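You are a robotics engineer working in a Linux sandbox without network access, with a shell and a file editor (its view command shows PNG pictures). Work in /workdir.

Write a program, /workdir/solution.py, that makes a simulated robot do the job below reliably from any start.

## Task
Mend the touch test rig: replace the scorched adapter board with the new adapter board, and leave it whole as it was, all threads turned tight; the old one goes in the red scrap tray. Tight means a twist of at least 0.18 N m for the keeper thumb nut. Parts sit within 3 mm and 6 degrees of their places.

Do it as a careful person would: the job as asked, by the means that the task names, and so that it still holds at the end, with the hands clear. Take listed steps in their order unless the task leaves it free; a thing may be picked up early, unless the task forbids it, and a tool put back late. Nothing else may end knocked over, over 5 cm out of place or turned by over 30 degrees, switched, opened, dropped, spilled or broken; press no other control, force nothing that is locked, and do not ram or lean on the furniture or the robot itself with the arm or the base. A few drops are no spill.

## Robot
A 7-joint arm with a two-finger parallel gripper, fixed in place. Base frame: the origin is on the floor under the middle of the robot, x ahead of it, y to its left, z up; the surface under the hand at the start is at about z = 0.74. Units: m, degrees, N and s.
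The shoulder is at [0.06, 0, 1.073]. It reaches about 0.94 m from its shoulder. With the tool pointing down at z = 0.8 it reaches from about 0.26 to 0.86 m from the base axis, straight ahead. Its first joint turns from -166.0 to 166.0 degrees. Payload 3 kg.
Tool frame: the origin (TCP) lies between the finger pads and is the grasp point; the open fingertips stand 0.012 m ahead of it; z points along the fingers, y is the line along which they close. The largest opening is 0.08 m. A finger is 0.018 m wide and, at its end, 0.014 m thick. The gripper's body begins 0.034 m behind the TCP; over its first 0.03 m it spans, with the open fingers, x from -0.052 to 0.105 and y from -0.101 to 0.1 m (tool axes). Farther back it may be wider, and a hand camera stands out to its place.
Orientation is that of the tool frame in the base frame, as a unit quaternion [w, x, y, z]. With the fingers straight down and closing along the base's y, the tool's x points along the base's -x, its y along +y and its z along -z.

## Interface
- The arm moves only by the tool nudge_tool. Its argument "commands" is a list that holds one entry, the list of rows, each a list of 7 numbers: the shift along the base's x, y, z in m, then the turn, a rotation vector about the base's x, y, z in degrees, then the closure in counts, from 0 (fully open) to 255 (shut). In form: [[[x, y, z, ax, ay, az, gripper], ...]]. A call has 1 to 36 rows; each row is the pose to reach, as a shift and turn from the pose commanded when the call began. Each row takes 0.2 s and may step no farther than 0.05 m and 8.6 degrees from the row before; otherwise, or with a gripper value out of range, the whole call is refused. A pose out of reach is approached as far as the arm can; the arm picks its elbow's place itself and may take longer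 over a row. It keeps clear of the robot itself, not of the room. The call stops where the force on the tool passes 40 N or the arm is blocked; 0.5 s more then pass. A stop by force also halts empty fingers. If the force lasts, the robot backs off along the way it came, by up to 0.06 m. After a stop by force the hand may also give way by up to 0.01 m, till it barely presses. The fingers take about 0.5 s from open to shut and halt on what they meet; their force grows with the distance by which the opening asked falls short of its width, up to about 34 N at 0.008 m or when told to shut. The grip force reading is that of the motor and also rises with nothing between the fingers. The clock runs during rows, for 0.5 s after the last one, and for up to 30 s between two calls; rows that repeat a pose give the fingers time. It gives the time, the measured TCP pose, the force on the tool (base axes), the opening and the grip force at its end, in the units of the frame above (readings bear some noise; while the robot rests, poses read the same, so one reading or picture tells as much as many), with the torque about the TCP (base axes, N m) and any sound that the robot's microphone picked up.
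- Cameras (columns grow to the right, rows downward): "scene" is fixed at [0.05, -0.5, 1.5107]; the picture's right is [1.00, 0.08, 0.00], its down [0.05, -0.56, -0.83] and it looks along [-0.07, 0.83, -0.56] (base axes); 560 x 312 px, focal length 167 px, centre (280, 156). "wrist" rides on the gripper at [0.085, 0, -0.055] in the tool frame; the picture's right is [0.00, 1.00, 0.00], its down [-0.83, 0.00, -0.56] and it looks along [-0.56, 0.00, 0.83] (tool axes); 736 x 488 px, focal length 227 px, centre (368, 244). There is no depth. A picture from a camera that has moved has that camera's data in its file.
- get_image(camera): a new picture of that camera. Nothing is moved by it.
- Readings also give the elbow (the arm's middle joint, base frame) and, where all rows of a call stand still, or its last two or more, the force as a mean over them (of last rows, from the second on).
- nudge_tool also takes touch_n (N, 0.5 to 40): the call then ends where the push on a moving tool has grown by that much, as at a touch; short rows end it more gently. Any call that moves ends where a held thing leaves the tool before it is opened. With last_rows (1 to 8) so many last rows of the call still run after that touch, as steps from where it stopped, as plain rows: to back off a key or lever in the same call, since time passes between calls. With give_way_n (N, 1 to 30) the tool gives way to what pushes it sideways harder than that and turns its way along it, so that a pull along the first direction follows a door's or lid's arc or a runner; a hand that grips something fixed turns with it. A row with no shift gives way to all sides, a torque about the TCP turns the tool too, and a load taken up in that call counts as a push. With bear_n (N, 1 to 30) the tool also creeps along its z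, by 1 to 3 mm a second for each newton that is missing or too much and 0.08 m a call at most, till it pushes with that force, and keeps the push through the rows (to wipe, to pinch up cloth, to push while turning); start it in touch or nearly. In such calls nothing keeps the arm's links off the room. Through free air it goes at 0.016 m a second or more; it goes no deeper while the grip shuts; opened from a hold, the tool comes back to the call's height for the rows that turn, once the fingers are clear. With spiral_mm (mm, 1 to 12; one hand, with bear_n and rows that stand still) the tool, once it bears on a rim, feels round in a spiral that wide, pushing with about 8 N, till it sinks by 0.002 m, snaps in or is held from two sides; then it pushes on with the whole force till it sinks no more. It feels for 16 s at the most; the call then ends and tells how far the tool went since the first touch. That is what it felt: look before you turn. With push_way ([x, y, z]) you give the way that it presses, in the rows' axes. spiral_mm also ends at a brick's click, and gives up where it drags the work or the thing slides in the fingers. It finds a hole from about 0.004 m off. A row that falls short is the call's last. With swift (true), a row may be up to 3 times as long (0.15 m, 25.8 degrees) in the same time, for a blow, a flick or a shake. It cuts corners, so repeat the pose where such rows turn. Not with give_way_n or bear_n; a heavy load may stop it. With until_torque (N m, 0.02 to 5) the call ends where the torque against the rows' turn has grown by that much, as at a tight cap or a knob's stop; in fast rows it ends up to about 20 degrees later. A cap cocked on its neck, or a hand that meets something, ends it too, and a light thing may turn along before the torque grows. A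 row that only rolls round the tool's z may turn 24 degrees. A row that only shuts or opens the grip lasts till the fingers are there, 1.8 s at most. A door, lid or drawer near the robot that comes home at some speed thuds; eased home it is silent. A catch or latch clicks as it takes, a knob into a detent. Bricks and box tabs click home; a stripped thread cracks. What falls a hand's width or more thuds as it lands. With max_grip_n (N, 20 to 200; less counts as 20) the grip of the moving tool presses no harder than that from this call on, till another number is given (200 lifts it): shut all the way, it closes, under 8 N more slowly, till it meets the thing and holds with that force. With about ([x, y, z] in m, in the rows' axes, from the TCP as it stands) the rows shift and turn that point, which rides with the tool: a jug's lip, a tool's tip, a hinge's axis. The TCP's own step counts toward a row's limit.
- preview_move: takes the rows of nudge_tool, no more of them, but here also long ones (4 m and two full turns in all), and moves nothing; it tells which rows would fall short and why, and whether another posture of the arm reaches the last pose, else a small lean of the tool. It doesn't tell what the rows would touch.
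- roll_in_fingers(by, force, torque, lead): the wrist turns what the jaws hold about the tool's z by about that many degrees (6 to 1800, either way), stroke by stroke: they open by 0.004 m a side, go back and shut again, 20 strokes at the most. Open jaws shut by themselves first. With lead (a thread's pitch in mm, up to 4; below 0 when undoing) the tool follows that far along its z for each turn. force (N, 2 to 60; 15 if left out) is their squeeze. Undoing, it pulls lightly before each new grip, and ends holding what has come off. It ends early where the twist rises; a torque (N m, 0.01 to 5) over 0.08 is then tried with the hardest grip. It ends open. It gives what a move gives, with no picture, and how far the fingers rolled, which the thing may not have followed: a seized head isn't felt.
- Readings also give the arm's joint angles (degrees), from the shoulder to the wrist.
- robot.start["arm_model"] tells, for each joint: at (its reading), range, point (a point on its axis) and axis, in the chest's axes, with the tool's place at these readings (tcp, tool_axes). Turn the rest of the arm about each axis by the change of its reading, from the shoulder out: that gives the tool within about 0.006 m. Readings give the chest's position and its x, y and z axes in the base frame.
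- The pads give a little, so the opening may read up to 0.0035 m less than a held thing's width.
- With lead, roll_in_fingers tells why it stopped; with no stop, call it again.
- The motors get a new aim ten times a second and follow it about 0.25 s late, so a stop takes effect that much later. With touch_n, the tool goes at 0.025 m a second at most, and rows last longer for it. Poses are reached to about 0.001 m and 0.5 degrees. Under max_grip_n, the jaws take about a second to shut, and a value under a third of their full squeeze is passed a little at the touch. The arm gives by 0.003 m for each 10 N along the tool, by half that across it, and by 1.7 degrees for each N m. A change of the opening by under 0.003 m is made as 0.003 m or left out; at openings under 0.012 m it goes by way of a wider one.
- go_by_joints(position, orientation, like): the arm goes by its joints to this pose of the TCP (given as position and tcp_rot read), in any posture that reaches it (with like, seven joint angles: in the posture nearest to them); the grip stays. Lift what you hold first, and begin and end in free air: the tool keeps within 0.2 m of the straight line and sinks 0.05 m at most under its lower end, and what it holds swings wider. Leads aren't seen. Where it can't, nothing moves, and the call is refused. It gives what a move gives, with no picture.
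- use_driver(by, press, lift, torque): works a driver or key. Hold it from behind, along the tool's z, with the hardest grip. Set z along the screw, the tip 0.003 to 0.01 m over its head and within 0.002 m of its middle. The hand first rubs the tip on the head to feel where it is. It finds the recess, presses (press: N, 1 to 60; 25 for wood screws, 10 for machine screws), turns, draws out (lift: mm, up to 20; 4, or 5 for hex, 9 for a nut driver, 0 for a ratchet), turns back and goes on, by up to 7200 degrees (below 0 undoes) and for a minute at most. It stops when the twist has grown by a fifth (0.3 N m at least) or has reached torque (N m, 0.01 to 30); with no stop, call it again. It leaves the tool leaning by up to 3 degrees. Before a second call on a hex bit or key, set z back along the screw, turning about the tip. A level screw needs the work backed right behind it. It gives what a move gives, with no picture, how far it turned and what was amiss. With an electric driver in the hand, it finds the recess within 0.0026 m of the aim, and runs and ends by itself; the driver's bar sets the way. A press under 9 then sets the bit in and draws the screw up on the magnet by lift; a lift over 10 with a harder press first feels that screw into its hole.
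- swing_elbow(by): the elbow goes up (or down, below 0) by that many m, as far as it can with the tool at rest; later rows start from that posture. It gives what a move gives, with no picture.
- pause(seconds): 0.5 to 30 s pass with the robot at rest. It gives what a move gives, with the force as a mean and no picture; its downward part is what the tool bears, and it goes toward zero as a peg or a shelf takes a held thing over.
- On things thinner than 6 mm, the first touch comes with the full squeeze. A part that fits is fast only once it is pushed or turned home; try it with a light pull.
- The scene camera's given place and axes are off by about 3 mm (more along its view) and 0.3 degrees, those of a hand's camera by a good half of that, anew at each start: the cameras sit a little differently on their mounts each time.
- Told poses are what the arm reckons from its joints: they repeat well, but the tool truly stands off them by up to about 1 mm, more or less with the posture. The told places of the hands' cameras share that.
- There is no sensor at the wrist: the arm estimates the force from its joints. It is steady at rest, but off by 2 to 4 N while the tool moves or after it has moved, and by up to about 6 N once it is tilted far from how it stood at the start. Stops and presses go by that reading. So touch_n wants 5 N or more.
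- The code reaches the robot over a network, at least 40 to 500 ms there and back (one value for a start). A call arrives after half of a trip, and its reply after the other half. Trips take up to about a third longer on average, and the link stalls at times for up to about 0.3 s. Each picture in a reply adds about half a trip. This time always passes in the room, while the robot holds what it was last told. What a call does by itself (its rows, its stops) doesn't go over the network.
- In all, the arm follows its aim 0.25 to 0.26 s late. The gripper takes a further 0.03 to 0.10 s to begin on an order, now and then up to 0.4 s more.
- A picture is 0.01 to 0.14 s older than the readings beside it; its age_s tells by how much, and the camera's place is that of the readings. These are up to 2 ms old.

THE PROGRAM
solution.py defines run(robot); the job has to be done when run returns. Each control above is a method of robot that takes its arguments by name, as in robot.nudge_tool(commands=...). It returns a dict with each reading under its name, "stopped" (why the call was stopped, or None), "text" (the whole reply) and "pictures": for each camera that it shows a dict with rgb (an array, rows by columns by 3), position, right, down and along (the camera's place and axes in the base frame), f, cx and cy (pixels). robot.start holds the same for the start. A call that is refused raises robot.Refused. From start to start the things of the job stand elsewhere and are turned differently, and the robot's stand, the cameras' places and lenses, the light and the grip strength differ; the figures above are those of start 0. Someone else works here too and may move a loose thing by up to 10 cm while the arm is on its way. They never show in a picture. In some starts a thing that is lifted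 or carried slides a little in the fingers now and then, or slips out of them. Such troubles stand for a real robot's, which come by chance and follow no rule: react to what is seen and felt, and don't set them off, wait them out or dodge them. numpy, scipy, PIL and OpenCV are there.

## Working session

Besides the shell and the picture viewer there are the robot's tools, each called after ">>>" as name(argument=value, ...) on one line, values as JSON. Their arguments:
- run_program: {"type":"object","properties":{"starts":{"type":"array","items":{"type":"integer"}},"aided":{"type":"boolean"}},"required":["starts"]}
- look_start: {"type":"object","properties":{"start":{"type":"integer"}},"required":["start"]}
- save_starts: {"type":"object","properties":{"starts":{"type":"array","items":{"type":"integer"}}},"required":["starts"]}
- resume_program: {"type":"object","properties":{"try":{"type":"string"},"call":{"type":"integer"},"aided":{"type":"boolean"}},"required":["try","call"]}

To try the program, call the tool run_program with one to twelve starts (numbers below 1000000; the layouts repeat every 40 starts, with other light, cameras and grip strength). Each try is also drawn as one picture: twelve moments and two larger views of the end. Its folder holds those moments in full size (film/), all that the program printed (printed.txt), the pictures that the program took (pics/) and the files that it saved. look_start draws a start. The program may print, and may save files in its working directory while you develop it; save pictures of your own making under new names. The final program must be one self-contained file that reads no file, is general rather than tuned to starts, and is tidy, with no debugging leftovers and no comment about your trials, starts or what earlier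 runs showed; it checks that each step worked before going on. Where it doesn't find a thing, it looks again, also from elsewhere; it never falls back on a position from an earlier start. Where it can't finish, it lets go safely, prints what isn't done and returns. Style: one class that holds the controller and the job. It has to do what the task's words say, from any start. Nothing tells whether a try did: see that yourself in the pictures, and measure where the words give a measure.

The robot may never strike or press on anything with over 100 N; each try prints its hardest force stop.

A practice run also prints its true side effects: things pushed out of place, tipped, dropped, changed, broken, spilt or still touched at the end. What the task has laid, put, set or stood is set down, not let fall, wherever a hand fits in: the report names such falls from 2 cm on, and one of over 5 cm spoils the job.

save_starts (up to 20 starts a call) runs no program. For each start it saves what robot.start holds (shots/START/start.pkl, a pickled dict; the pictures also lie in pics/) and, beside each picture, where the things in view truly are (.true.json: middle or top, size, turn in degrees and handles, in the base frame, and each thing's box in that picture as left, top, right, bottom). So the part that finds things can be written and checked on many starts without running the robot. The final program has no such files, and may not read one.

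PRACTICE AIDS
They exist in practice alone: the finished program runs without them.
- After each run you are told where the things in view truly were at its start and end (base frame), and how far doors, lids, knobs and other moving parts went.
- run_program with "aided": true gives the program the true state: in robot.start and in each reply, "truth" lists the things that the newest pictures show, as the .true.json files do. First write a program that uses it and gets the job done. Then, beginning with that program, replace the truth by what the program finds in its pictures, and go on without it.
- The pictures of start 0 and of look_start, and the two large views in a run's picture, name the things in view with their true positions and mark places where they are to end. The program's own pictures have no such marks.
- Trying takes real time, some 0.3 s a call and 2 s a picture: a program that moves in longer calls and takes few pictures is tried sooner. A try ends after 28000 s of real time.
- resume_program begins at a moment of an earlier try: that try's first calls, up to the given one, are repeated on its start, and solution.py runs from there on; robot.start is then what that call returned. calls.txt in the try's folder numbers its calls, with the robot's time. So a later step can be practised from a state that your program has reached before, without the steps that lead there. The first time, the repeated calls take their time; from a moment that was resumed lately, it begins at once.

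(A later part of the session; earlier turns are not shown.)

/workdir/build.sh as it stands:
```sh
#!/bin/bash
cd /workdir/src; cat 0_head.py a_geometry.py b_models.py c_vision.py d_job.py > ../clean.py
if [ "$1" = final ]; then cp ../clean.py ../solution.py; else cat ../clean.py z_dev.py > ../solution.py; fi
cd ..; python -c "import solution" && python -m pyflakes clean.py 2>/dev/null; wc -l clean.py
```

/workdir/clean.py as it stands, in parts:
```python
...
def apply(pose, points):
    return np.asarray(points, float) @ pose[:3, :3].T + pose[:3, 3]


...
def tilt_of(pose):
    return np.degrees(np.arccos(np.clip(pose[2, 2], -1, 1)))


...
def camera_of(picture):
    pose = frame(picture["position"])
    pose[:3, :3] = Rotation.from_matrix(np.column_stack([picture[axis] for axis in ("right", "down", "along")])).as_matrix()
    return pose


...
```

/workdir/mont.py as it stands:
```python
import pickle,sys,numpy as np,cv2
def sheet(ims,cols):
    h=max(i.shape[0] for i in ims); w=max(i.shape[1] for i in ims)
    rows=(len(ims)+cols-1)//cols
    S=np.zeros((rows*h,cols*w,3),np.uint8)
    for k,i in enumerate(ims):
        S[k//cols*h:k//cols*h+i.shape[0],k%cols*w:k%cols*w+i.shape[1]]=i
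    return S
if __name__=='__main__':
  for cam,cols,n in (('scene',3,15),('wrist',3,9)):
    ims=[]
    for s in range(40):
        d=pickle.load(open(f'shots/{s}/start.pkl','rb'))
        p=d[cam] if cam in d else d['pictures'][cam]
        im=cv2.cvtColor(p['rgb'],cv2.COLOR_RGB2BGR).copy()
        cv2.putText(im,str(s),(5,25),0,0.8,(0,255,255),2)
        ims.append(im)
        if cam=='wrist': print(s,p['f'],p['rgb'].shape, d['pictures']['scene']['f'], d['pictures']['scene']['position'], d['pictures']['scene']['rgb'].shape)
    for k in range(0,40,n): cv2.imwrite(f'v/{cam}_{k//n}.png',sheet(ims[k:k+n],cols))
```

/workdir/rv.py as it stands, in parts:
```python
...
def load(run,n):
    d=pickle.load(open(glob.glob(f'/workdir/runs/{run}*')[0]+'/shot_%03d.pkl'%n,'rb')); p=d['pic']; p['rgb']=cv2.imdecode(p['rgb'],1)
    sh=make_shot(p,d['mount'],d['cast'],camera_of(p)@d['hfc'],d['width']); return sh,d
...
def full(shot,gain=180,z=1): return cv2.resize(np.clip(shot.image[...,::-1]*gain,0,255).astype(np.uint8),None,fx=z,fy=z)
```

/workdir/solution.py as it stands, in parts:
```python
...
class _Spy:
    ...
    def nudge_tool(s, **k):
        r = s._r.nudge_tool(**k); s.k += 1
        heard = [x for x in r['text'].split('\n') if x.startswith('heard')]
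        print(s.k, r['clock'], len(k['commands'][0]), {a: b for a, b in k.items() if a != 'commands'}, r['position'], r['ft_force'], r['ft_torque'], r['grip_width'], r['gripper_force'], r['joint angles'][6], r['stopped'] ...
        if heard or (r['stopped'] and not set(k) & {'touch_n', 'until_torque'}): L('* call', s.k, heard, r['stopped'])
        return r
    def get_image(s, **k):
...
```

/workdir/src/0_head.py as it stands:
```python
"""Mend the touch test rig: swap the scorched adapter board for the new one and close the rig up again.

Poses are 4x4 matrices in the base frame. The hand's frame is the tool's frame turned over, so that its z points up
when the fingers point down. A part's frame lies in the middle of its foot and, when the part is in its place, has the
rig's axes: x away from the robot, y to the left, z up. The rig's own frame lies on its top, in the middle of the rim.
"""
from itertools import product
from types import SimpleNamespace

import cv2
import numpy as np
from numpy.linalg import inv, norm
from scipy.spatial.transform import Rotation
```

View /workdir/runs/017_start12/film.png

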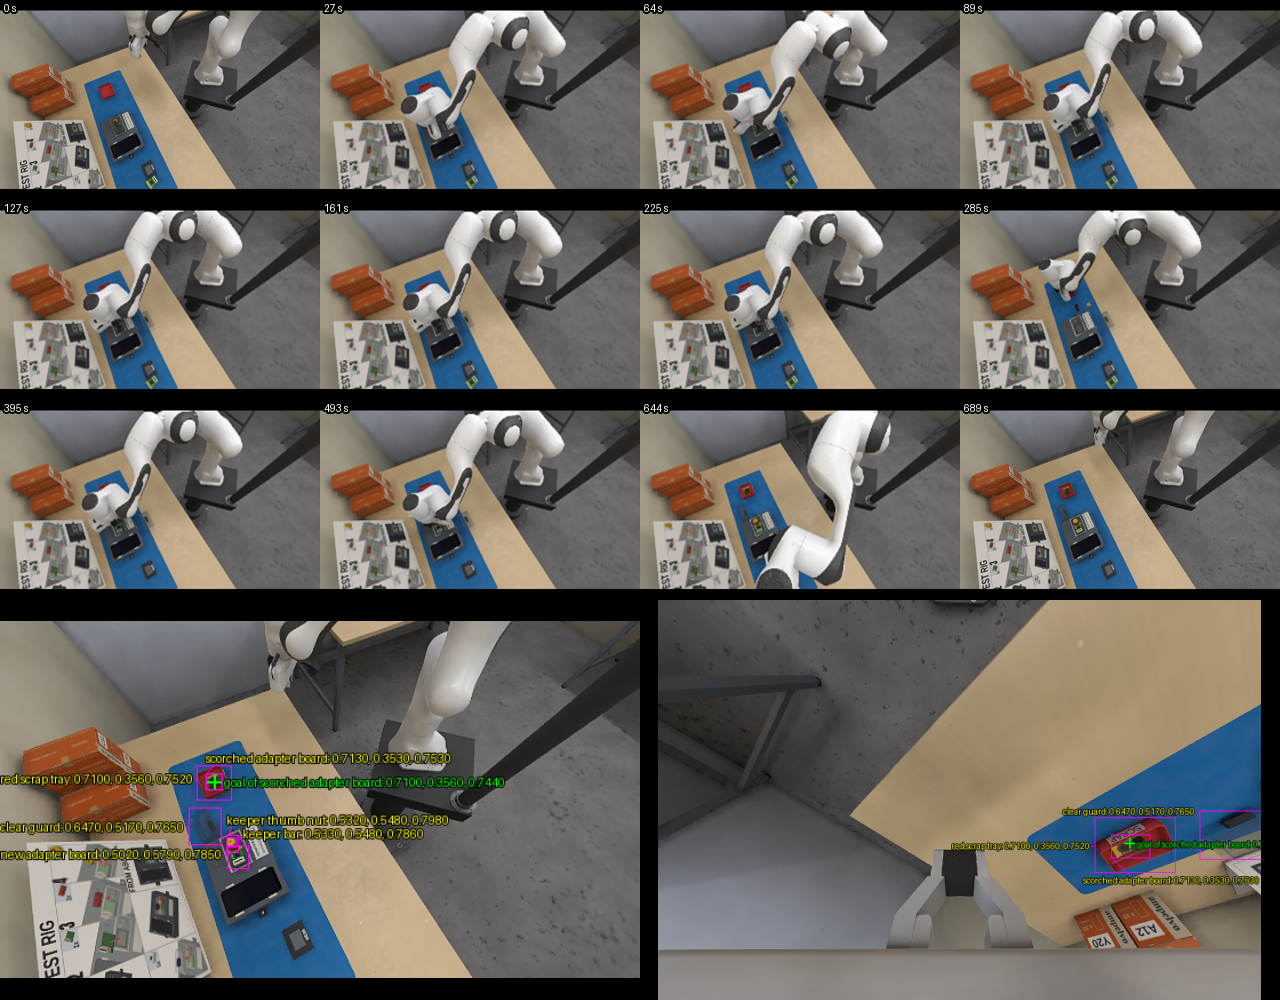

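```bash
cd /workdir; cat > inh.py <<'E'
import sys,pickle,glob,re
exec(open('/workdir/clean.py').read())
NM={'guard':'clear guard','thumb nut':'keeper thumb nut','keeper bar':'keeper bar','scorched board':'scorched adapter board','new board':'new adapter board'}
CZ={'guard':25.5,'thumb nut':7.5,'keeper bar':4.5,'scorched board':9,'new board':9}
for D in sorted(glob.glob(f'/workdir/runs/{sys.argv[1]}*')):
    out=[];prev=None
    for f in sorted(glob.glob(D+'/shot_*.pkl')):
        d=pickle.load(open(f,'rb'))
        if not d['held']: prev=None; continue
        t=[x for x in d['truth'] or [] if x['name']==NM[d['held']] and 'centre' in x]
        if not t: continue
        hand=camera_of(d['pic'])@d['hfc']; c=apply(inv(hand),t[0]['centre'])*1000
        v=np.array([*c,t[0]['tilt']-tilt_of(hand)])
        if prev is not None and prev[0]==d['held'] and (norm(v[:3]-prev[1][:3])>1.8 or (abs(v[3]-prev[1][3])>1.5 and tilt_of(hand)<1)):
            out.append('%s#%d d=%s'%(d['held'].split()[-1 if 'board' not in d['held'] else 0],int(f[-7:-4]),np.round(v-prev[1],1)))
        prev=(d['held'],v)
    print(D.split('/')[-1],'; '.join(out))
E
python inh.py 017; python inh.py 016; grep -n "force on" runs/017_start2/rows.txt | head -3 | cut -c1-200; awk '$1>=22 && $1<=110' runs/017_start2/rows.txt | cut -d' ' -f1-18 | awk 'NR<14 || NR>60' | cut -c1-130
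```

```text
017_start0 nut#12 d=[-2.   1.4 -0.1 -0.3]
017_start10 
017_start11 nut#12 d=[ 0.7 -0.   1.7 -0.1]
017_start12 guard#8 d=[ 0.2 -0.9 -5.   0. ]; nut#13 d=[ 1.1  0.5 -1.3  1.9]; bar#22 d=[-0.7 -0.5 -0.6  4.3]
017_start13 
017_start14 
017_start15 
017_start2 nut#13 d=[ 0.2 -1.7  7.2 -0.3]; nut#35 d=[ 1.9  0.3 -0.9  0.7]
017_start3 nut#12 d=[1.5 1.2 1.4 0.1]
017_start5 new#31 d=[ 0.2  0.1 -3.1  1. ]
017_start7 nut#13 d=[-3.2  1.3  5.4  0.2]
017_start9 
016_start1 new#27 d=[ 1.1 -1.3  0.8  2. ]; new#28 d=[-1.  -0.5  0.9 17.2]; new#29 d=[ 1.1 -0.7  1.6 -3.7]; new#30 d=[-0.6 -0.8  0.5 -2.6]; new#48 d=[ 2.1 -0.9  0.8  8.7]; new#49 d=[ 3.8 -0.4  0.   9.1]; new#50 d=[ 2.1 -0.7  0.3  1.5]
016_start17 nut#12 d=[-1.6  0.5 -0.8  0. ]
016_start36 
016_start6 
13:22 37.1 19 {'touch_n': 7.0} [0.4921, 0.0346, 0.7944] [1.4, 1.0, -2.7] [-0.1, 0.04, 0.02] 0.0352 37.6 6.7 stopped in row 14: the force on the tool changed by as much as was asked; the commanded pose
14:23 38.4 8 {'touch_n': 7.0} [0.4923, 0.0345, 0.7943] [0.3, 0.2, -1.9] [-0.07, -0.05, 0.07] 0.0352 38.1 6.8 stopped in row 3: the force on the tool changed by as much as was asked; the commanded pose
99:113 189.2 19 {'touch_n': 7.0} [0.5538, -0.1256, 0.7523] [-0.2, -0.6, 1.1] [0.06, -0.17, 0.0] 0.0252 37.9 -94.9 stopped in row 12: the force on the tool changed by as much as was asked; the commande
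22 37.1 19 {'touch_n': 7.0} [0.4921, 0.0346, 0.7944] [1.4, 1.0, -2.7] [-0.1, 0.04, 0.02] 0.0352 37.6 6.7 stopped
23 38.4 8 {'touch_n': 7.0} [0.4923, 0.0345, 0.7943] [0.3, 0.2, -1.9] [-0.07, -0.05, 0.07] 0.0352 38.1 6.8 stopped
24 39.6 2 {} [0.4912, 0.0342, 0.7941] [0.6, -1.1, -2.8] [0.13, -0.01, 0.17] 0.0492 0.0 6.8  
25 41.3 5 {} [0.4856, 0.0347, 0.8338] [0.8, -0.2, -1.4] [-0.14, 0.01, 0.06] 0.0492 0.0 6.5  
27 44.8 11 {} [0.6623, -0.0402, 0.8451] [0.5, 1.1, 0.3] [-0.15, -0.05, -0.02] 0.0392 0.0 -4.0  
29 46.7 4 {} [0.6634, -0.0395, 0.8311] [-0.7, 0.3, -0.9] [0.01, -0.26, -0.07] 0.0392 0.1 -4.0  
30 47.8 2 {} [0.664, -0.0406, 0.8296] [0.8, 1.3, -0.8] [-0.14, -0.02, 0.02] 0.0392 0.0 -4.1  
31 49.8 7 {'touch_n': 7.0} [0.6638, -0.0403, 0.8047] [0.6, 0.1, 0.6] [-0.06, -0.05, 0.16] 0.0392 0.0 -4.1 
32 51.1 2 {} [0.664, -0.0397, 0.8048] [0.5, 2.6, 0.3] [0.0, 0.08, 0.07] 0.0252 37.5 -4.1  
34 53.6 8 {} [0.6642, -0.0399, 0.805] [0.6, -0.7, -1.9] [-0.08, -0.11, 0.03] 0.0252 37.7 -87.8  
35 54.9 3 {} [0.6642, -0.0399, 0.805] [1.2, -1.0, -7.6] [-0.07, -0.17, 0.01] 0.0252 38.0 -87.7  
36 55.8 1 {} [0.6642, -0.0399, 0.805] [-0.6, -0.8, -1.9] [-0.1, -0.09, 0.02] 0.0252 37.9 -87.7  
37 56.8 1 {} [0.664, -0.0398, 0.8039] [0.9, -0.9, -2.4] [-0.06, -0.05, 0.13] 0.0372 0.1 -87.7  
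85 140.6 1 {} [0.6639, -0.0393, 0.8039] [-0.6, 0.5, -0.4] [-0.22, -0.21, 0.03] 0.0372 0.0 -87.6  
86 142.9 8 {} [0.6643, -0.0399, 0.8036] [1.2, 0.7, 0.7] [-0.09, -0.05, 0.17] 0.0372 0.0 59.9  
87 144.2 2 {} [0.6642, -0.0399, 0.8038] [0.9, 0.6, 0.8] [-0.11, -0.12, 0.06] 0.0252 38.3 59.8  
88 147.7 14 {} [0.6639, -0.0392, 0.8041] [-2.4, 2.7, 0.1] [-0.2, -0.05, 0.05] 0.0252 37.2 -88.2  
89 148.9 3 {} [0.6639, -0.0392, 0.8041] [-0.6, 2.8, -4.3] [-0.2, -0.11, 0.06] 0.0252 38.0 -88.1  
90 149.8 1 {} [0.6639, -0.0392, 0.8041] [-2.4, 2.9, 0.1] [-0.19, -0.05, 0.06] 0.0252 38.1 -88.1  
91 150.9 1 {} [0.6646, -0.0399, 0.8036] [0.4, 0.8, -0.6] [0.03, -0.07, -0.12] 0.0372 0.1 -88.1  
92 153.3 8 {} [0.6648, -0.0399, 0.8034] [-0.6, 1.2, -0.6] [-0.17, -0.23, 0.03] 0.0372 0.0 60.1  
93 154.6 2 {} [0.6643, -0.0401, 0.8033] [-1.4, -0.1, -0.9] [-0.12, -0.31, -0.08] 0.0248 37.6 60.0  
94 158.0 14 {} [0.664, -0.0391, 0.8036] [-2.2, 1.9, 0.1] [0.04, -0.19, 0.04] 0.0248 37.5 -87.9  
95 159.3 3 {} [0.664, -0.0391, 0.8036] [-1.1, 2.2, -4.5] [0.04, -0.23, 0.05] 0.0248 37.9 -87.8  
96 160.2 1 {} [0.664, -0.0391, 0.8036] [-3.0, 2.3, 0.1] [0.04, -0.19, 0.04] 0.0248 37.7 -87.8  
97 161.3 1 {} [0.6641, -0.0403, 0.8031] [-0.3, 0.6, 0.5] [-0.01, -0.08, -0.08] 0.0368 0.0 -87.9  
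98 163.5 8 {} [0.6637, -0.0403, 0.8033] [0.4, -1.6, -0.4] [0.19, -0.19, 0.01] 0.0368 0.0 60.3  
99 164.8 2 {} [0.6641, -0.0398, 0.8033] [2.1, -0.8, -0.2] [-0.03, -0.06, 0.02] 0.0252 38.4 59.8  
100 168.2 14 {} [0.6639, -0.0395, 0.8036] [-1.3, 1.3, 0.9] [0.12, 0.18, -0.06] 0.0252 38.1 -88.1  
101 169.5 3 {} [0.6639, -0.0396, 0.8036] [-0.4, 1.8, -4.1] [0.11, 0.17, -0.08] 0.0252 37.9 -87.9  
102 170.4 1 {} [0.6639, -0.0396, 0.8036] [-1.9, 1.9, 0.7] [0.1, 0.2, -0.08] 0.0252 38.5 -87.8  
103 171.7 1 {} [0.6641, -0.0396, 0.8038] [0.6, 0.1, 0.9] [-0.02, 0.16, -0.04] 0.0372 0.0 -87.8  
104 174.0 8 {} [0.6639, -0.0405, 0.8033] [1.5, -0.9, -0.7] [-0.09, -0.02, 0.01] 0.0372 0.1 60.0  
105 175.3 2 {} [0.6641, -0.0402, 0.8031] [2.1, -0.3, -1.1] [-0.18, 0.03, 0.03] 0.0252 37.5 59.9  
106 178.8 14 {} [0.6642, -0.0399, 0.8036] [-1.7, 1.0, -0.1] [0.08, -0.19, -0.02] 0.0252 37.8 -87.8  
107 180.1 3 {} [0.6644, -0.0401, 0.806] [0.5, -0.1, -1.0] [0.18, -0.2, -0.1] 0.0252 38.4 -87.7  
108 181.7 5 {} [0.6643, -0.0404, 0.8182] [0.7, 0.6, -0.5] [-0.14, -0.07, -0.12] 0.0252 38.1 -88.1  
109 184.4 10 {} [0.5538, -0.1254, 0.7784] [0.4, -0.1, -0.2] [0.0, -0.01, 0.08] 0.0252 37.6 -96.1  
```

```bash
cd /workdir; python - <<'E'
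import re,glob,ast,numpy as np
for s in (13,15,9,0,3):
    L=[l for l in open(f'runs/017_start{s}/rows.txt')]
    rows=[]
    for l in L:
        m=re.match(r'(\d+) (\S+) (\d+) (\{.*?\}) (\[.*?\]) (\[.*?\]) (\[.*?\]) (\S+) (\S+) (\S+) (.*)',l)
        rows.append((int(m[1]),int(m[3]),m[4],eval(m[5]),eval(m[6]),eval(m[7]),float(m[8]),float(m[9]),float(m[10]),m[11]))
    i0=[i for i,r in enumerate(rows) if 'until' in r[2]]
    print('==',s)
    out=''
    for r in rows[i0[0]:i0[-1]+22]:
        if 'until' in r[2]: out+='\nU z%.1f Fz%.1f T%.2f j%.0f %s|'%((r[3][2]-.776)*1000,r[4][2],r[5][2],r[8],'STOP' if r[9].strip() else '')
        elif r[1]==1 and r[7]>20 and r[6]<0.03: out+=' %.2f'%r[5][2]
    print('\n'.join(out.split('\n')[-(16 if s==13 else 5):]))
E
```

```text
== 13
U z30.2 Fz0.7 T-0.07 j71 | -0.08
U z29.0 Fz1.0 T-0.10 j71 | -0.11
U z29.3 Fz-0.4 T-0.16 j72 | -0.13
U z28.8 Fz-1.2 T-0.33 j56 STOP| -0.36 0.03 -0.09 0.07 0.09 0.04 -0.04
U z29.6 Fz1.6 T-0.49 j-70 STOP| -0.42 -0.03 -0.12 -0.21 -0.17 -0.06 -0.12
U z29.8 Fz1.6 T-0.34 j-66 STOP| -0.47 0.11 0.05 0.02 -0.08 -0.03 -0.18
U z28.8 Fz1.8 T-0.21 j-63 STOP| -0.27 0.04 0.02 0.05 -0.03 0.07 0.00
U z29.2 Fz-0.1 T-0.35 j-62 STOP| -0.34 0.13 0.08 0.08 0.06 -0.06 -0.17
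U z29.2 Fz-0.2 T-0.42 j-62 STOP| -0.24 0.06 -0.04 0.01 -0.14 -0.10 -0.23
U z29.8 Fz-0.1 T-0.59 j-75 STOP| -0.53 0.12 -0.03 -0.10 -0.14 -0.10 -0.17
U z29.8 Fz1.1 T-0.26 j-60 STOP| -0.21 0.12 0.08 0.00 0.09 -0.08 -0.11
U z29.2 Fz0.0 T-0.31 j-58 STOP| -0.25 0.13 0.05 0.10 0.04 -0.01 -0.05
U z29.3 Fz-0.2 T-0.22 j-80 STOP| -0.09 0.14 0.08 0.11 -0.03 -0.20 -0.33
U z29.2 Fz1.0 T-0.22 j-77 STOP| -0.14 0.24 0.22 0.20 0.17 0.12 -0.02 -0.13 -0.17
U z29.6 Fz-0.1 T-0.28 j-80 STOP| -0.35 0.23 0.25 0.23 0.08 0.04 0.03 -0.05 -0.26
U z29.9 Fz0.7 T-0.23 j-29 STOP| -0.18 0.26 0.36 0.18 0.11 0.09 0.09 0.10 -0.01
== 15
U z28.4 Fz2.6 T0.01 j66 | -0.12
U z28.6 Fz0.9 T-0.09 j-79 STOP| 0.02 0.13 0.16 -0.07 0.00 0.17 0.07
U z28.9 Fz0.9 T-0.10 j-78 STOP| -0.08 0.16 -0.01 -0.11 -0.19 0.17 0.15
U z28.6 Fz1.0 T-0.07 j-76 STOP| 0.08 -0.05 0.13 -0.06 -0.13 0.19 0.15
U z28.4 Fz2.6 T0.14 j-75 STOP| 0.07 0.12 0.10 0.22 -0.03 0.06 0.14 0.40 0.56 0.27
== 9
U z31.8 Fz-0.9 T0.01 j67 | 0.02
U z31.6 Fz-0.6 T0.06 j67 | 0.10 -0.03 0.02 0.00 0.06 0.00 0.01
U z30.6 Fz-0.2 T-0.01 j67 | -0.01
U z29.7 Fz-0.4 T-0.04 j67 | 0.00 -0.01 -0.03 -0.02 0.03 0.01 0.05
U z30.2 Fz-0.6 T-0.24 j30 STOP| -0.02 0.16 0.17 0.09 0.17 0.36 0.35 0.37 0.36
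== 0
U z30.7 Fz-1.4 T0.05 j58 | 0.03
U z30.1 Fz-2.5 T-0.10 j58 | -0.10
U z29.6 Fz-1.5 T-0.15 j59 | -0.14
U z29.8 Fz-0.5 T0.06 j58 | 0.09
U z28.8 Fz-0.7 T-0.20 j39 STOP| -0.07 0.17 0.13 0.50 0.42 0.50
== 3
U z31.5 Fz4.5 T0.02 j63 | 0.00 0.04 0.05 0.02 -0.05 -0.05 -0.06
U z31.4 Fz3.5 T0.00 j63 | 0.00 0.01 0.02 -0.05 -0.05 0.07 0.05
U z30.1 Fz0.4 T0.04 j63 | 0.04
U z29.6 Fz1.8 T0.00 j64 | 0.00
U z29.3 Fz1.0 T0.07 j24 STOP| 0.11 0.16 0.07 0.11 0.14 0.22 0.33 0.43 0.43
```

```bash
cd /workdir; grep -n "until_torque" runs/017_start13/rows.txt | sed -n '8,14p' | cut -c1-260; echo; grep -n "until_torque" runs/017_start13/calls.txt | sed -n '8,14p' | cut -c1-120; cat dev.py | head -60
```

```text
203:238 427.2 14 {'until_torque': 0.33} [0.6635, 0.1113, 0.8063] [-0.5, 3.6, 0.0] [0.11, 0.03, -0.21] 0.0252 38.5 71.8  
217:252 446.1 14 {'until_torque': 0.33} [0.6635, 0.1114, 0.8062] [-1.5, 1.5, 0.7] [0.21, -0.03, -0.07] 0.0252 37.7 71.2  
222:257 455.4 14 {'until_torque': 0.33} [0.6637, 0.1113, 0.805] [-0.8, 1.9, 1.0] [0.21, 0.0, -0.1] 0.0247 37.8 70.9  
227:262 464.7 14 {'until_torque': 0.33} [0.6636, 0.1115, 0.8053] [0.8, 2.4, -0.4] [0.17, 0.25, -0.16] 0.025 37.7 71.6  
232:267 475.2 14 {'until_torque': 0.33} [0.6646, 0.1104, 0.8048] [1.3, 0.5, -1.2] [0.25, -0.05, -0.33] 0.0247 38.1 56.2 stopped in row 13: the torque grew by the amount asked; the commanded pose is now the measured one 
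246:281 491.6 14 {'until_torque': 0.33} [0.6638, 0.1105, 0.8056] [3.8, 0.4, 1.6] [0.24, 0.37, -0.49] 0.0247 37.6 -69.6 stopped in row 3: the torque grew by the amount asked; the commanded pose is now the measured one 
260:295 507.3 14 {'until_torque': 0.33} [0.6638, 0.1106, 0.8058] [0.5, -2.4, 1.6] [0.14, -0.16, -0.34] 0.0247 37.5 -66.2 stopped in row 3: the torque grew by the amount asked; the commanded pose is now the measured one 

import numpy as np, os, sys, pickle
from scipy.spatial.transform import Rotation as Rot
def R_of(q): return Rot.from_quat([q[1],q[2],q[3],q[0]]).as_matrix()
DOWN=np.array([[-1,0,0],[0,1,0],[0,0,-1.]])
def ori(yaw,pitch=0):
    return Rot.from_euler('z',yaw,degrees=True).as_matrix()@Rot.from_euler('y',pitch,degrees=True).as_matrix()@DOWN
def counts(w): return float(np.clip(255*(1-w/0.08),0,255))
class C:
    def __init__(s,robot,g=0):
        s.r=robot; s.last=robot.start; s.g=g; s.sync(); s.n=0
    def sync(s):
        s.p=np.array(s.last['position']); s.R=R_of(s.last['tcp_rot'])
    def show(s,tag):
        l=s.last; e=Rot.from_matrix(R_of(l['tcp_rot'])@DOWN.T).as_euler('zyx',degrees=True)
        known=('clock','position','tcp_rot','ft_force','ft_torque','grip_width','gripper_force','joint angles','elbow','chest','joints allow','stops so far','mean force','stopped')
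        extra=[x for x in l['text'].split('\n') if not x.startswith(known)]
        print(f"{tag:10s} t={l['clock']} p={l['position']} e={np.round(e,1)} F={l['ft_force']} T={l['ft_torque']} w={l['grip_width']} gf={l['gripper_force']} j7={l['joint angles'][6]}",l['stopped'] or '',extra or '')
    def rows(s,rows,tag='rows',**kw):
        s.last=s.r.nudge_tool(commands=[[[float(x) for x in r] for r in rows]],**kw)
        s.p=s.p+np.array(rows[-1][:3]); s.R=Rot.from_rotvec(rows[-1][3:6],degrees=True).as_matrix()@s.R
        if s.last['stopped'] or 'bear_n' in kw: s.sync()
        s.show(tag)
    def move(s,p,R=None,step=0.035,tag='move',hold=0,**kw):
        R=s.R if R is None else R
        d=np.array(p)-s.p; rv=Rot.from_matrix(R@s.R.T).as_rotvec(degrees=True)
        n=int(max(1,np.ceil(np.linalg.norm(d)/step),np.ceil(np.linalg.norm(rv)/8)))
        rows=[[*(d*k/n),*(rv*k/n),s.g] for k in range(1,n+1)]
        s.rows(rows+rows[-1:]*hold,tag,**kw)
    def grip(s,w,**kw):
        s.g=counts(w); s.rows([[0,0,0,0,0,0,s.g]]*2,'grip',**kw)
    def pic(s,name=None):
        r=s.r.get_image(camera='wrist'); s.n+=1
        p=r['pictures']['wrist']
        pickle.dump(dict(pic=p,last={k:v for k,v in s.last.items() if k not in('pictures',)},truth=r.get('truth')),open(f'pic_{s.n:02d}_{name or ""}.pkl','wb'))
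        return r
    def truth(s,r):
        t=r['truth']
        for x in (t['things'] if isinstance(t,dict) else t): print('    ',{k:v for k,v in x.items() if k!='box'})
    def roll(s,**kw):
        s.last=s.r.roll_in_fingers(**kw); s.sync(); s.show('roll')
```

```bash
cd /workdir; sed -n '255,268p' runs/017_start13/calls.txt | cut -c1-140; sed -n '228,232p' runs/017_start13/rows.txt | cut -c1-160
cat > exp_nut.py <<'E'
import numpy as np
def run(robot):
    st=dict(last=robot.start)
    def go(rows,tag,**kw):
        r=robot.nudge_tool(commands=[[[float(x) for x in q] for q in rows]],**kw); st['last']=r
        t=robot.get_image(camera='wrist').get('truth') or []
        n=[x for x in t if 'nut' in x['name']]
        print(tag,'j7=%.1f'%r['joint angles'][6],'T=%.2f'%r['ft_torque'][2],'nut',n and n[0]['yaw'],'STOP' if r['stopped'] else '',[x for x in r['text'].split('\n') if x.startswith('heard')] or '',end=' | ')
    def turn(a,g,step,tag,**kw):
        n=int(np.ceil(abs(a)/step)); go([[0,0,0,0,0,a*k/n,g] for k in range(1,n+1)],tag,**kw)
    def grip(g,tag): go([[0,0,0,0,0,0,g]]*2,tag)
    def back(to): grip(137,'open'); turn(st['last']['joint angles'][6]-to,137,22,'back'); grip(255,'shut')
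    turn(-170,255,12.5,'fast',until_torque=0.33); print()
    back(-20)
    for k in range(12): turn(-4,255,4,'s')
    print(); back(-60)
    turn(-100,255,12.5,'fast',until_torque=0.33); print()
    back(-20)
    for k in range(12): turn(-4,255,4,'s')
    print(); back(-60)
    turn(-60,255,3,'slow',until_torque=0.3); print()
    back(-20)
    for k in range(8): turn(-4,255,4,'s')
    print(); back(-60)
    turn(-100,255,12.5,'fast no stop'); print()
    back(-20)
    for k in range(8): turn(-4,255,4,'s')
E
cp exp_nut.py solution.py
```

```text
255 450.5 s nudge_tool
256 451.9 s nudge_tool
257 455.4 s nudge_tool
258 456.3 s nudge_tool
259 457.4 s nudge_tool
260 459.8 s nudge_tool
261 461.1 s nudge_tool
262 464.7 s nudge_tool
263 465.6 s nudge_tool
264 467.4 s nudge_tool
265 469.9 s nudge_tool
266 471.4 s nudge_tool
267 475.2 s nudge_tool
268 476.1 s nudge_tool
263 465.6 1 {} [0.6636, 0.1115, 0.8053] [-0.3, 2.3, -0.4] [0.24, 0.14, -0.13] 0.025 38.2 71.6  
264 467.4 1 {} [0.6636, 0.1114, 0.8053] [2.2, 0.2, 0.1] [0.1, 0.18, -0.15] 0.037 0.2 71.9  
265 469.9 8 {} [0.6643, 0.1108, 0.8051] [0.3, -0.1, -1.6] [0.04, -0.04, -0.17] 0.037 0.1 -78.3  
266 471.4 2 {} [0.6641, 0.1106, 0.8051] [0.4, 0.6, -1.1] [0.03, -0.02, -0.18] 0.0252 38.2 -78.1  
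267 475.2 14 {'until_torque': 0.33} [0.6646, 0.1104, 0.8048] [1.3, 0.5, -1.2] [0.25, -0.05, -0.33] 0.0247 38.1 56.2 stopped in row 13: the torque grew by the am
```

>>> resume_program(try="017_start13", call=266, aided=true)

```text
start 13: the program ran to its end; ended at 569 s after 130 calls; force stops 0; side effects: rig nut is still touched; picture: runs/018_start13/film.png
truly, at the start (base frame, m): new adapter board middle [0.674, 0.361, 0.751], turned -110.0 degrees; keeper bar middle [0.664, 0.112, 0.786], turned -90.0 degrees; keeper thumb nut middle [0.664, 0.111, 0.798], turned -90.0 degrees; clear guard middle [0.664, 0.135, 0.802], turned -90.0 degrees; scorched adapter board middle [0.664, 0.155, 0.785], turned -90.0 degrees; red scrap tray top [0.654, -0.15, 0.744], turned -90.0 degrees; red scrap tray middle [0.654, -0.15, 0.752], turned -90.0 degrees
truly, at the end (base frame, m): new adapter board middle [0.664, 0.155, 0.785], turned -90.0 degrees; keeper bar middle [0.664, 0.111, 0.786], turned -90.0 degrees; keeper thumb nut middle [0.664, 0.111, 0.798], turned 14.0 degrees; clear guard middle [0.495, 0.182, 0.765], turned -90.0 degrees; scorched adapter board middle [0.651, -0.154, 0.753], turned -90.0 degrees; red scrap tray top [0.654, -0.15, 0.744], turned -90.0 degrees; test rig leaflet middle [0.909, 0.191, 0.873], turned -96.0 degrees; red scrap tray middle [0.654, -0.15, 0.752], turned -90.0 degrees; orange stock carton middle [0.979, -0.21, 0.791], turned -89.0 degrees
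fast j7=56.1 T=-0.43 nut 33.0 STOP  | 
open j7=55.5 T=-0.23 nut 33.0   | back j7=-10.9 T=-0.16 nut 33.0   | shut j7=-10.5 T=-0.07 nut 33.0   | s j7=-7.7 T=-0.04 nut 33.0   | s j7=-4.1 T=-0.02 nut 33.0   | s j7=-0.5 T=-0.04 nut 33.0   | s j7=2.9 T=-0.05 nut 33.0   | s j7=6.3 T=0.29 nut 31.0   | s j7=9.6 T=0.27 nut 28.0   | s j7=12.8 T=0.39 nut 25.0   | s j7=16.2 T=0.41 nut 22.0   | s j7=19.9 T=0.31 nut 21.0   | s j7=23.5 T=0.17 nut 21.0   | s j7=27.1 T=0.03 nut 20.0   | s j7=30.6 T=0.05 nut 20.0   | 
open j7=31.1 T=-0.09 nut 20.0   | back j7=-48.9 T=-0.18 nut 20.0   | shut j7=-48.5 T=-0.19 nut 20.0   | fast j7=-34.5 T=-0.13 nut 20.0 STOP  | 
open j7=-34.6 T=-0.24 nut 20.0   | back j7=-21.7 T=-0.25 nut 20.0   | shut j7=-21.9 T=-0.28 nut 20.0   | s j7=-18.6 T=-0.05 nut 20.0   | s j7=-14.7 T=-0.17 nut 20.0   | s j7=-11.8 T=0.05 nut 20.0   | s j7=-8.5 T=0.29 nut 19.0   | s j7=-4.9 T=0.09 nut 19.0   | s j7=-1.3 T=0.00 nut 18.0   | s j7=2.3 T=0.03 nut 18.0   | s j7=5.9 T=-0.09 nut 18.0   | s j7=9.6 T=0.04 nut 18.0   | s j7=13.1 T=-0.18 nut 18.0   | s j7=16.2 T=0.15 nut 18.0   | s j7=19.4 T=0.31 nut 17.0   | 
open j7=20.0 T=-0.14 nut 17.0   | back j7=-49.8 T=-0.34 nut 17.0   | shut j7=-49.6 T=-0.43 nut 17.0   | slow j7=-47.9 T=-0.47 nut 17.0 STOP  | 
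open j7=-48.1 T=-0.28 nut 18.0   | back j7=-23.7 T=-0.18 nut 18.0   | shut j7=-23.7 T=-0.16 nut 18.0   | s j7=-20.6 T=0.09 nut 17.0   | s j7=-17.0 T=-0.05 nut 17.0   | s j7=-13.0 T=-0.07 nut 17.0   | s j7=-9.9 T=-0.05 nut 17.0   | s j7=-6.8 T=0.19 nut 17.0   | s j7=-3.3 T=0.24 nut 16.0   | s j7=0.5 T=0.10 nut 16.0   | s j7=3.9 T=0.01 nut 16.0   | 
open j7=4.0 T=-0.26 nut 16.0   | back j7=-52.4 T=-0.32 nut 16.0   | shut j7=-52.1 T=-0.35 nut 16.0   | fast no stop j7=35.4 T=0.08 nut 15.0   | 
open j7=36.0 T=-0.17 nut 15.0   | back j7=-13.6 T=-0.09 nut 15.0   | shut j7=-13.4 T=-0.12 nut 15.0   | s j7=-10.1 T=-0.02 nut 15.0   | s j7=-7.1 T=0.22 nut 15.0   | s j7=-3.6 T=0.31 nut 15.0   | s j7=0.1 T=0.27 nut 14.0   | s j7=3.6 T=0.08 nut 14.0   | s j7=6.9 T=0.08 nut 14.0   | s j7=10.9 T=-0.04 nut 14.0   | s j7=14.5 T=-0.12 nut 14.0   |
```

```bash
cd /workdir; ./build.sh; python - <<'E'
import re,glob,ast,numpy as np
for s in (13,15,9,0,3,7,12):
    rows=[]
    for l in open(f'runs/017_start{s}/rows.txt'):
        m=re.match(r'(\d+) (\S+) (\d+) (\{.*?\}) (\[.*?\]) (\[.*?\]) (\[.*?\]) (\S+) (\S+) (\S+) (.*)',l)
        rows.append((int(m[1]),int(m[3]),m[4],eval(m[5]),eval(m[6]),eval(m[7]),float(m[8]),float(m[9]),float(m[10]),m[11]))
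    i0=[i for i,r in enumerate(rows) if 'until' in r[2]]
    out=''
    for i in range(i0[0]-1,i0[-1]+22):
        r=rows[i]
        if 'until' in r[2]: out+='\nU %.0f>%.0f %s|'%(rows[i-1][6]*1e4,r[6]*1e4,'STOP' if r[9].strip() else '')
        elif r[1]==1 and r[7]>20 and r[6]<0.03: out+=' %.0f'%(r[6]*1e4)
    print(s,' ; '.join(out.split('\n')[-(9 if s==13 else 6):]))
E
python - <<'E'
exec(open('/workdir/rv.py').read())
sh,d=load('017_start0',3); a=full(sh)
sh,d=load('017_start0',2); b=full(sh)
cv2.imwrite('/workdir/v/a.png',np.hstack([a,b]))
E
```

```text
989 clean.pyTraceback (most recent call last):
  File "<stdin>", line 10, in <module>
IndexError: list index out of range
```

View /workdir/v/a.png

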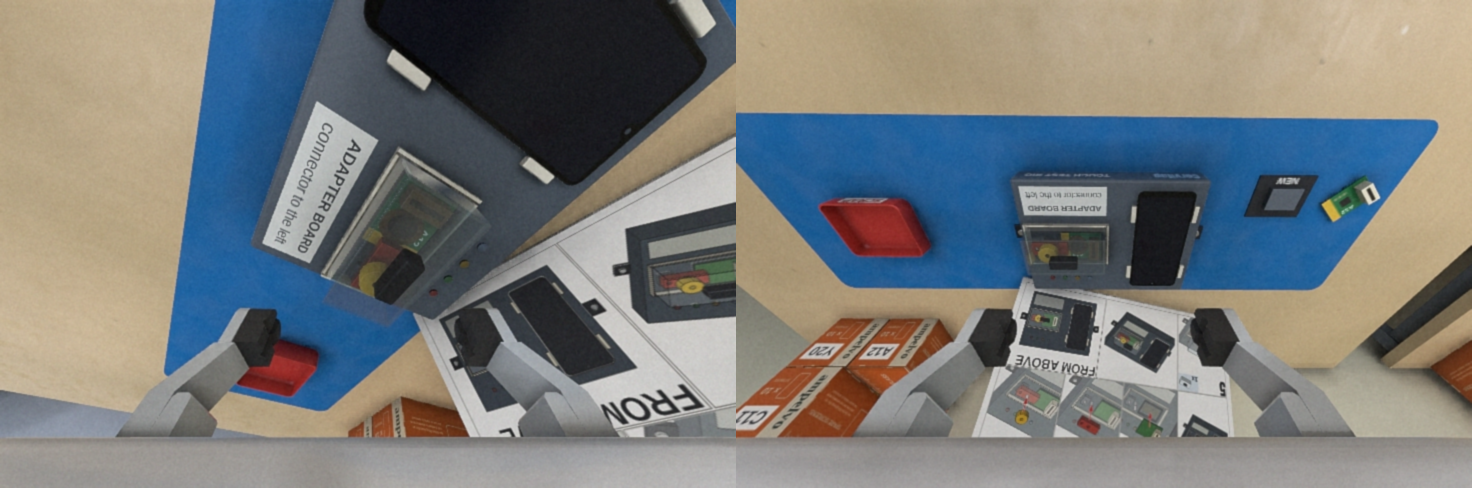

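```bash
cd /workdir; cat > nutw.py <<'E'
import re,glob,sys,numpy as np
def rows_of(D):
    rows=[]
    for l in open(D+'/rows.txt'):
        m=re.match(r'(\d+) (\S+) (\d+) (\{.*?\}) (\[.*?\]) (\[.*?\]) (\[.*?\]) (\S+) (\S+) (\S+) (.*)',l)
        rows.append((int(m[1]),int(m[3]),m[4],eval(m[5]),eval(m[6]),eval(m[7]),float(m[8]),float(m[9]),float(m[10]),m[11]))
    return rows
if __name__=='__main__':
  for s in (13,15,9,0,3,7,12):
    rows=rows_of(f'runs/017_start{s}')
    i0=[i for i,r in enumerate(rows) if 'until' in r[2]]
    out=''
    for i in range(i0[0]-1,min(i0[-1]+22,len(rows))):
        r=rows[i]
        if 'until' in r[2]: out+='\nU %.0f>%.0f %s|'%(rows[i-1][6]*1e4,r[6]*1e4,'STOP' if r[9].strip() else '')
        elif r[1]==1 and r[7]>20 and r[6]<0.03: out+=' %.0f'%(r[6]*1e4)
    print(s,' ; '.join(out.split('\n')[-(9 if s==13 else 6):]))
E
python nutw.py
```

```text
13 U 252>247 STOP| 247 250 252 252 250 247 247 ; U 252>247 STOP| 247 250 252 252 250 250 250 ; U 252>252 STOP| 252 250 250 252 250 250 250 ; U 250>247 STOP| 247 250 252 252 252 252 252 ; U 252>247 STOP| 247 250 252 252 252 252 252 ; U 252>252 STOP| 252 250 252 252 252 252 252 ; U 250>252 STOP| 252 247 247 250 252 252 250 250 250 ; U 247>250 STOP| 247 247 247 250 250 252 252 250 250 ; U 247>247 STOP| 247 247 247 250 252 252 252 252 252
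15 U 246>246 | 246 ; U 249>252 | 252 ; U 246>246 STOP| 246 252 249 249 246 246 246 ; U 249>246 STOP| 246 252 249 249 246 246 246 ; U 252>249 STOP| 246 252 252 249 246 246 246 ; U 252>246 STOP| 246 252 252 249 249 246 246 249 249 252
9 U 249>249 | 249 ; U 252>249 | 249 ; U 244>244 | 244 246 246 246 246 246 246 ; U 246>246 | 246 ; U 246>246 | 246 246 246 246 246 246 246 ; U 244>244 STOP| 244 249 246 246 244 244 244 244 244
0 U 253>253 | 253 ; U 246>246 | 246 ; U 250>251 | 251 ; U 253>253 | 253 ; U 246>246 | 246 ; U 250>246 STOP| 246 246 246 246 246 246
3 U 250>250 | 250 ; U 250>250 | 250 249 249 249 249 249 249 ; U 250>250 | 250 250 250 250 250 250 250 ; U 250>250 | 250 ; U 252>252 | 252 ; U 248>248 STOP| 246 248 246 244 244 244 244 244 244
7 U 252>252 | 252 ; U 246>246 | 246 ; U 249>249 | 249 ; U 252>252 | 252 249 249 249 249 249 249 ; U 252>252 | 252 252 252 252 252 252 252 ; U 252>249 STOP| 246 249 246 246 246 246 246
12 U 251>248 | 248 ; U 248>246 | 246 ; U 251>251 | 251 ; U 248>248 | 248 246 246 246 246 246 246 ; U 251>246 STOP| 246 251 248 246 246 246 246 ; U 251>246 STOP| 246 254 251 251 248 246 246 246 246 248
```

```bash
cd /workdir; cut -c1-150 runs/017_start7/log.txt | sed -n '82,104p'; echo ....; cut -c1-150 runs/017_start9/log.txt | sed -n '78,116p';  echo ....; cut -c1-150 runs/017_start15/log.txt | sed -n '79,95p'
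```

```text
  [pic 24] 
  sight new board True (-120.9 210.0 -36.0 y68.2 t0.0)
  [pic 25] 
  sight new board True (-121.1 210.0 -36.0 y68.1 t0.0)
    q=0.86
    q=0.86
  survey new board None (-121.0 209.9 -35.7 y68.1 t0.0)
  plan_grip (0.0 18.0 21.0 r[0. 0. 0.]) 0.014
  [pic 26] 
    q=0.83
  confirm new board True (-121.1 209.8 -35.7 y68.1 t0.0)
  feel short 0.6 off [-0.8 -0.2]
  !! pick InterruptedError('the fingers missed the new board')
> install new board t=303
  [pic 27]  new(-163, 250, -27, 68, 0)
  sight new board True (-164.5 251.5 -36.0 y68.0 t0.0)
  [pic 28] 
  sight new board True (-164.4 251.4 -36.0 y67.9 t0.0)
    q=0.88
    q=0.88
  survey new board None (-164.5 251.5 -36.1 y68.0 t0.0)
  plan_grip (0.0 18.0 21.0 r[0. 0. 0.]) 0.014
  [pic 29] 
....
  [pic 23] 
  sight new board True (20.3 365.1 -36.9 y107.8 t0.7)
    q=0.87
    q=0.87
  survey new board None (20.0 364.8 -36.1 y108.1 t0.0)
  plan_grip (0.0 18.0 22.6 r[ 0. 10.  0.]) 0.014
  [pic 24] 
    q=0.80
  confirm new board True (20.4 365.1 -36.1 y108.0 t0.0)
  feel short -0.7 off [ 0.4 -0.3]
  [pic 25] 
  see_hold (1.8 -0.1 -0.3 r[-0.3  1.1  0. ]) q=0.83
  held (0.1 18.0 22.0 r[0.  9.8 0. ]) 0.0132
  > regrip  t=274
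    > park  t=274
      [pic 26]  new(10, 350, -3, 108, 0)
      see_hold (0.7 -0.1 -0.1 r[-0.1  0.1  0.2]) q=0.85
      feel short -0.2 off [ 0.2 -0.4]
      [pic 27]  new(10, 350, -27, 108, 0)
        q=0.80
      confirm new board True (10.5 350.4 -36.0 y107.7 t0.0)
    !! regrip InterruptedError('the new board has to be taken anew')
> install new board t=283
  plan_grip (0.0 18.0 21.8 r[0. 5. 0.]) 0.014
  [pic 28] 
    q=0.78
  confirm new board True (10.5 350.4 -36.0 y107.8 t0.0)
  feel short 0.2 off [-0.4 -0.1]
  [pic 29] 
  see_hold (2.0 -0.1 -0.1 r[-0.2  1.1 -0.1]) q=0.77
  held (-0.3 18.0 22.1 r[0.  5.1 0. ]) 0.0132
  [pic 30]  new(1, 20, 22, 0, 0)
  see_hold (0.3 -0.0 0.4 r[ 0.  -0.1  0.2]) q=0.90
  has_slid True (0.2 37.6 35.2 y0.0 t5.2)
  [pic 31]  new(1, 20, 22, 0, 1)
  see_hold (1.8 -0.2 0.1 r[-0.   1.   0.1]) q=0.90
  > regrip  t=300
    > park  t=300
      [pic 32]  new(-148, 170, -2, 0, 1)
....
  sight new board True (-65.8 246.0 -34.3 y71.9 t5.1)
    q=0.86
  survey new board None (-65.7 246.0 -34.1 y71.4 t5.6)
  plan_grip (0.0 18.0 21.8 r[0. 5. 0.]) 0.014
  [pic 24] 
    q=0.85
  confirm new board True (-65.5 246.2 -34.1 y71.5 t5.6)
  feel short -0.1 off [ 0.2 -0.5]
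  [pic 25] 
  see_hold (1.0 -0.1 -0.1 r[-0.2  0.8 -0.3]) q=0.74
  held (0.4 18.0 21.7 r[0.  4.9 0. ]) 0.0132
  [pic 26]  new(0, 20, 22, 0, 0)
  see_hold (-0.8 0.2 0.5 r[-0.  -0.4 -0.1]) q=0.85
  has_slid True (0.5 37.9 34.2 y0.2 t4.9)
  [pic 27]  new(2, 20, 21, 0, 1)
  see_hold (0.8 -0.0 0.1 r[-0.1  0.8 -0.1]) q=0.86
  > regrip  t=255
```

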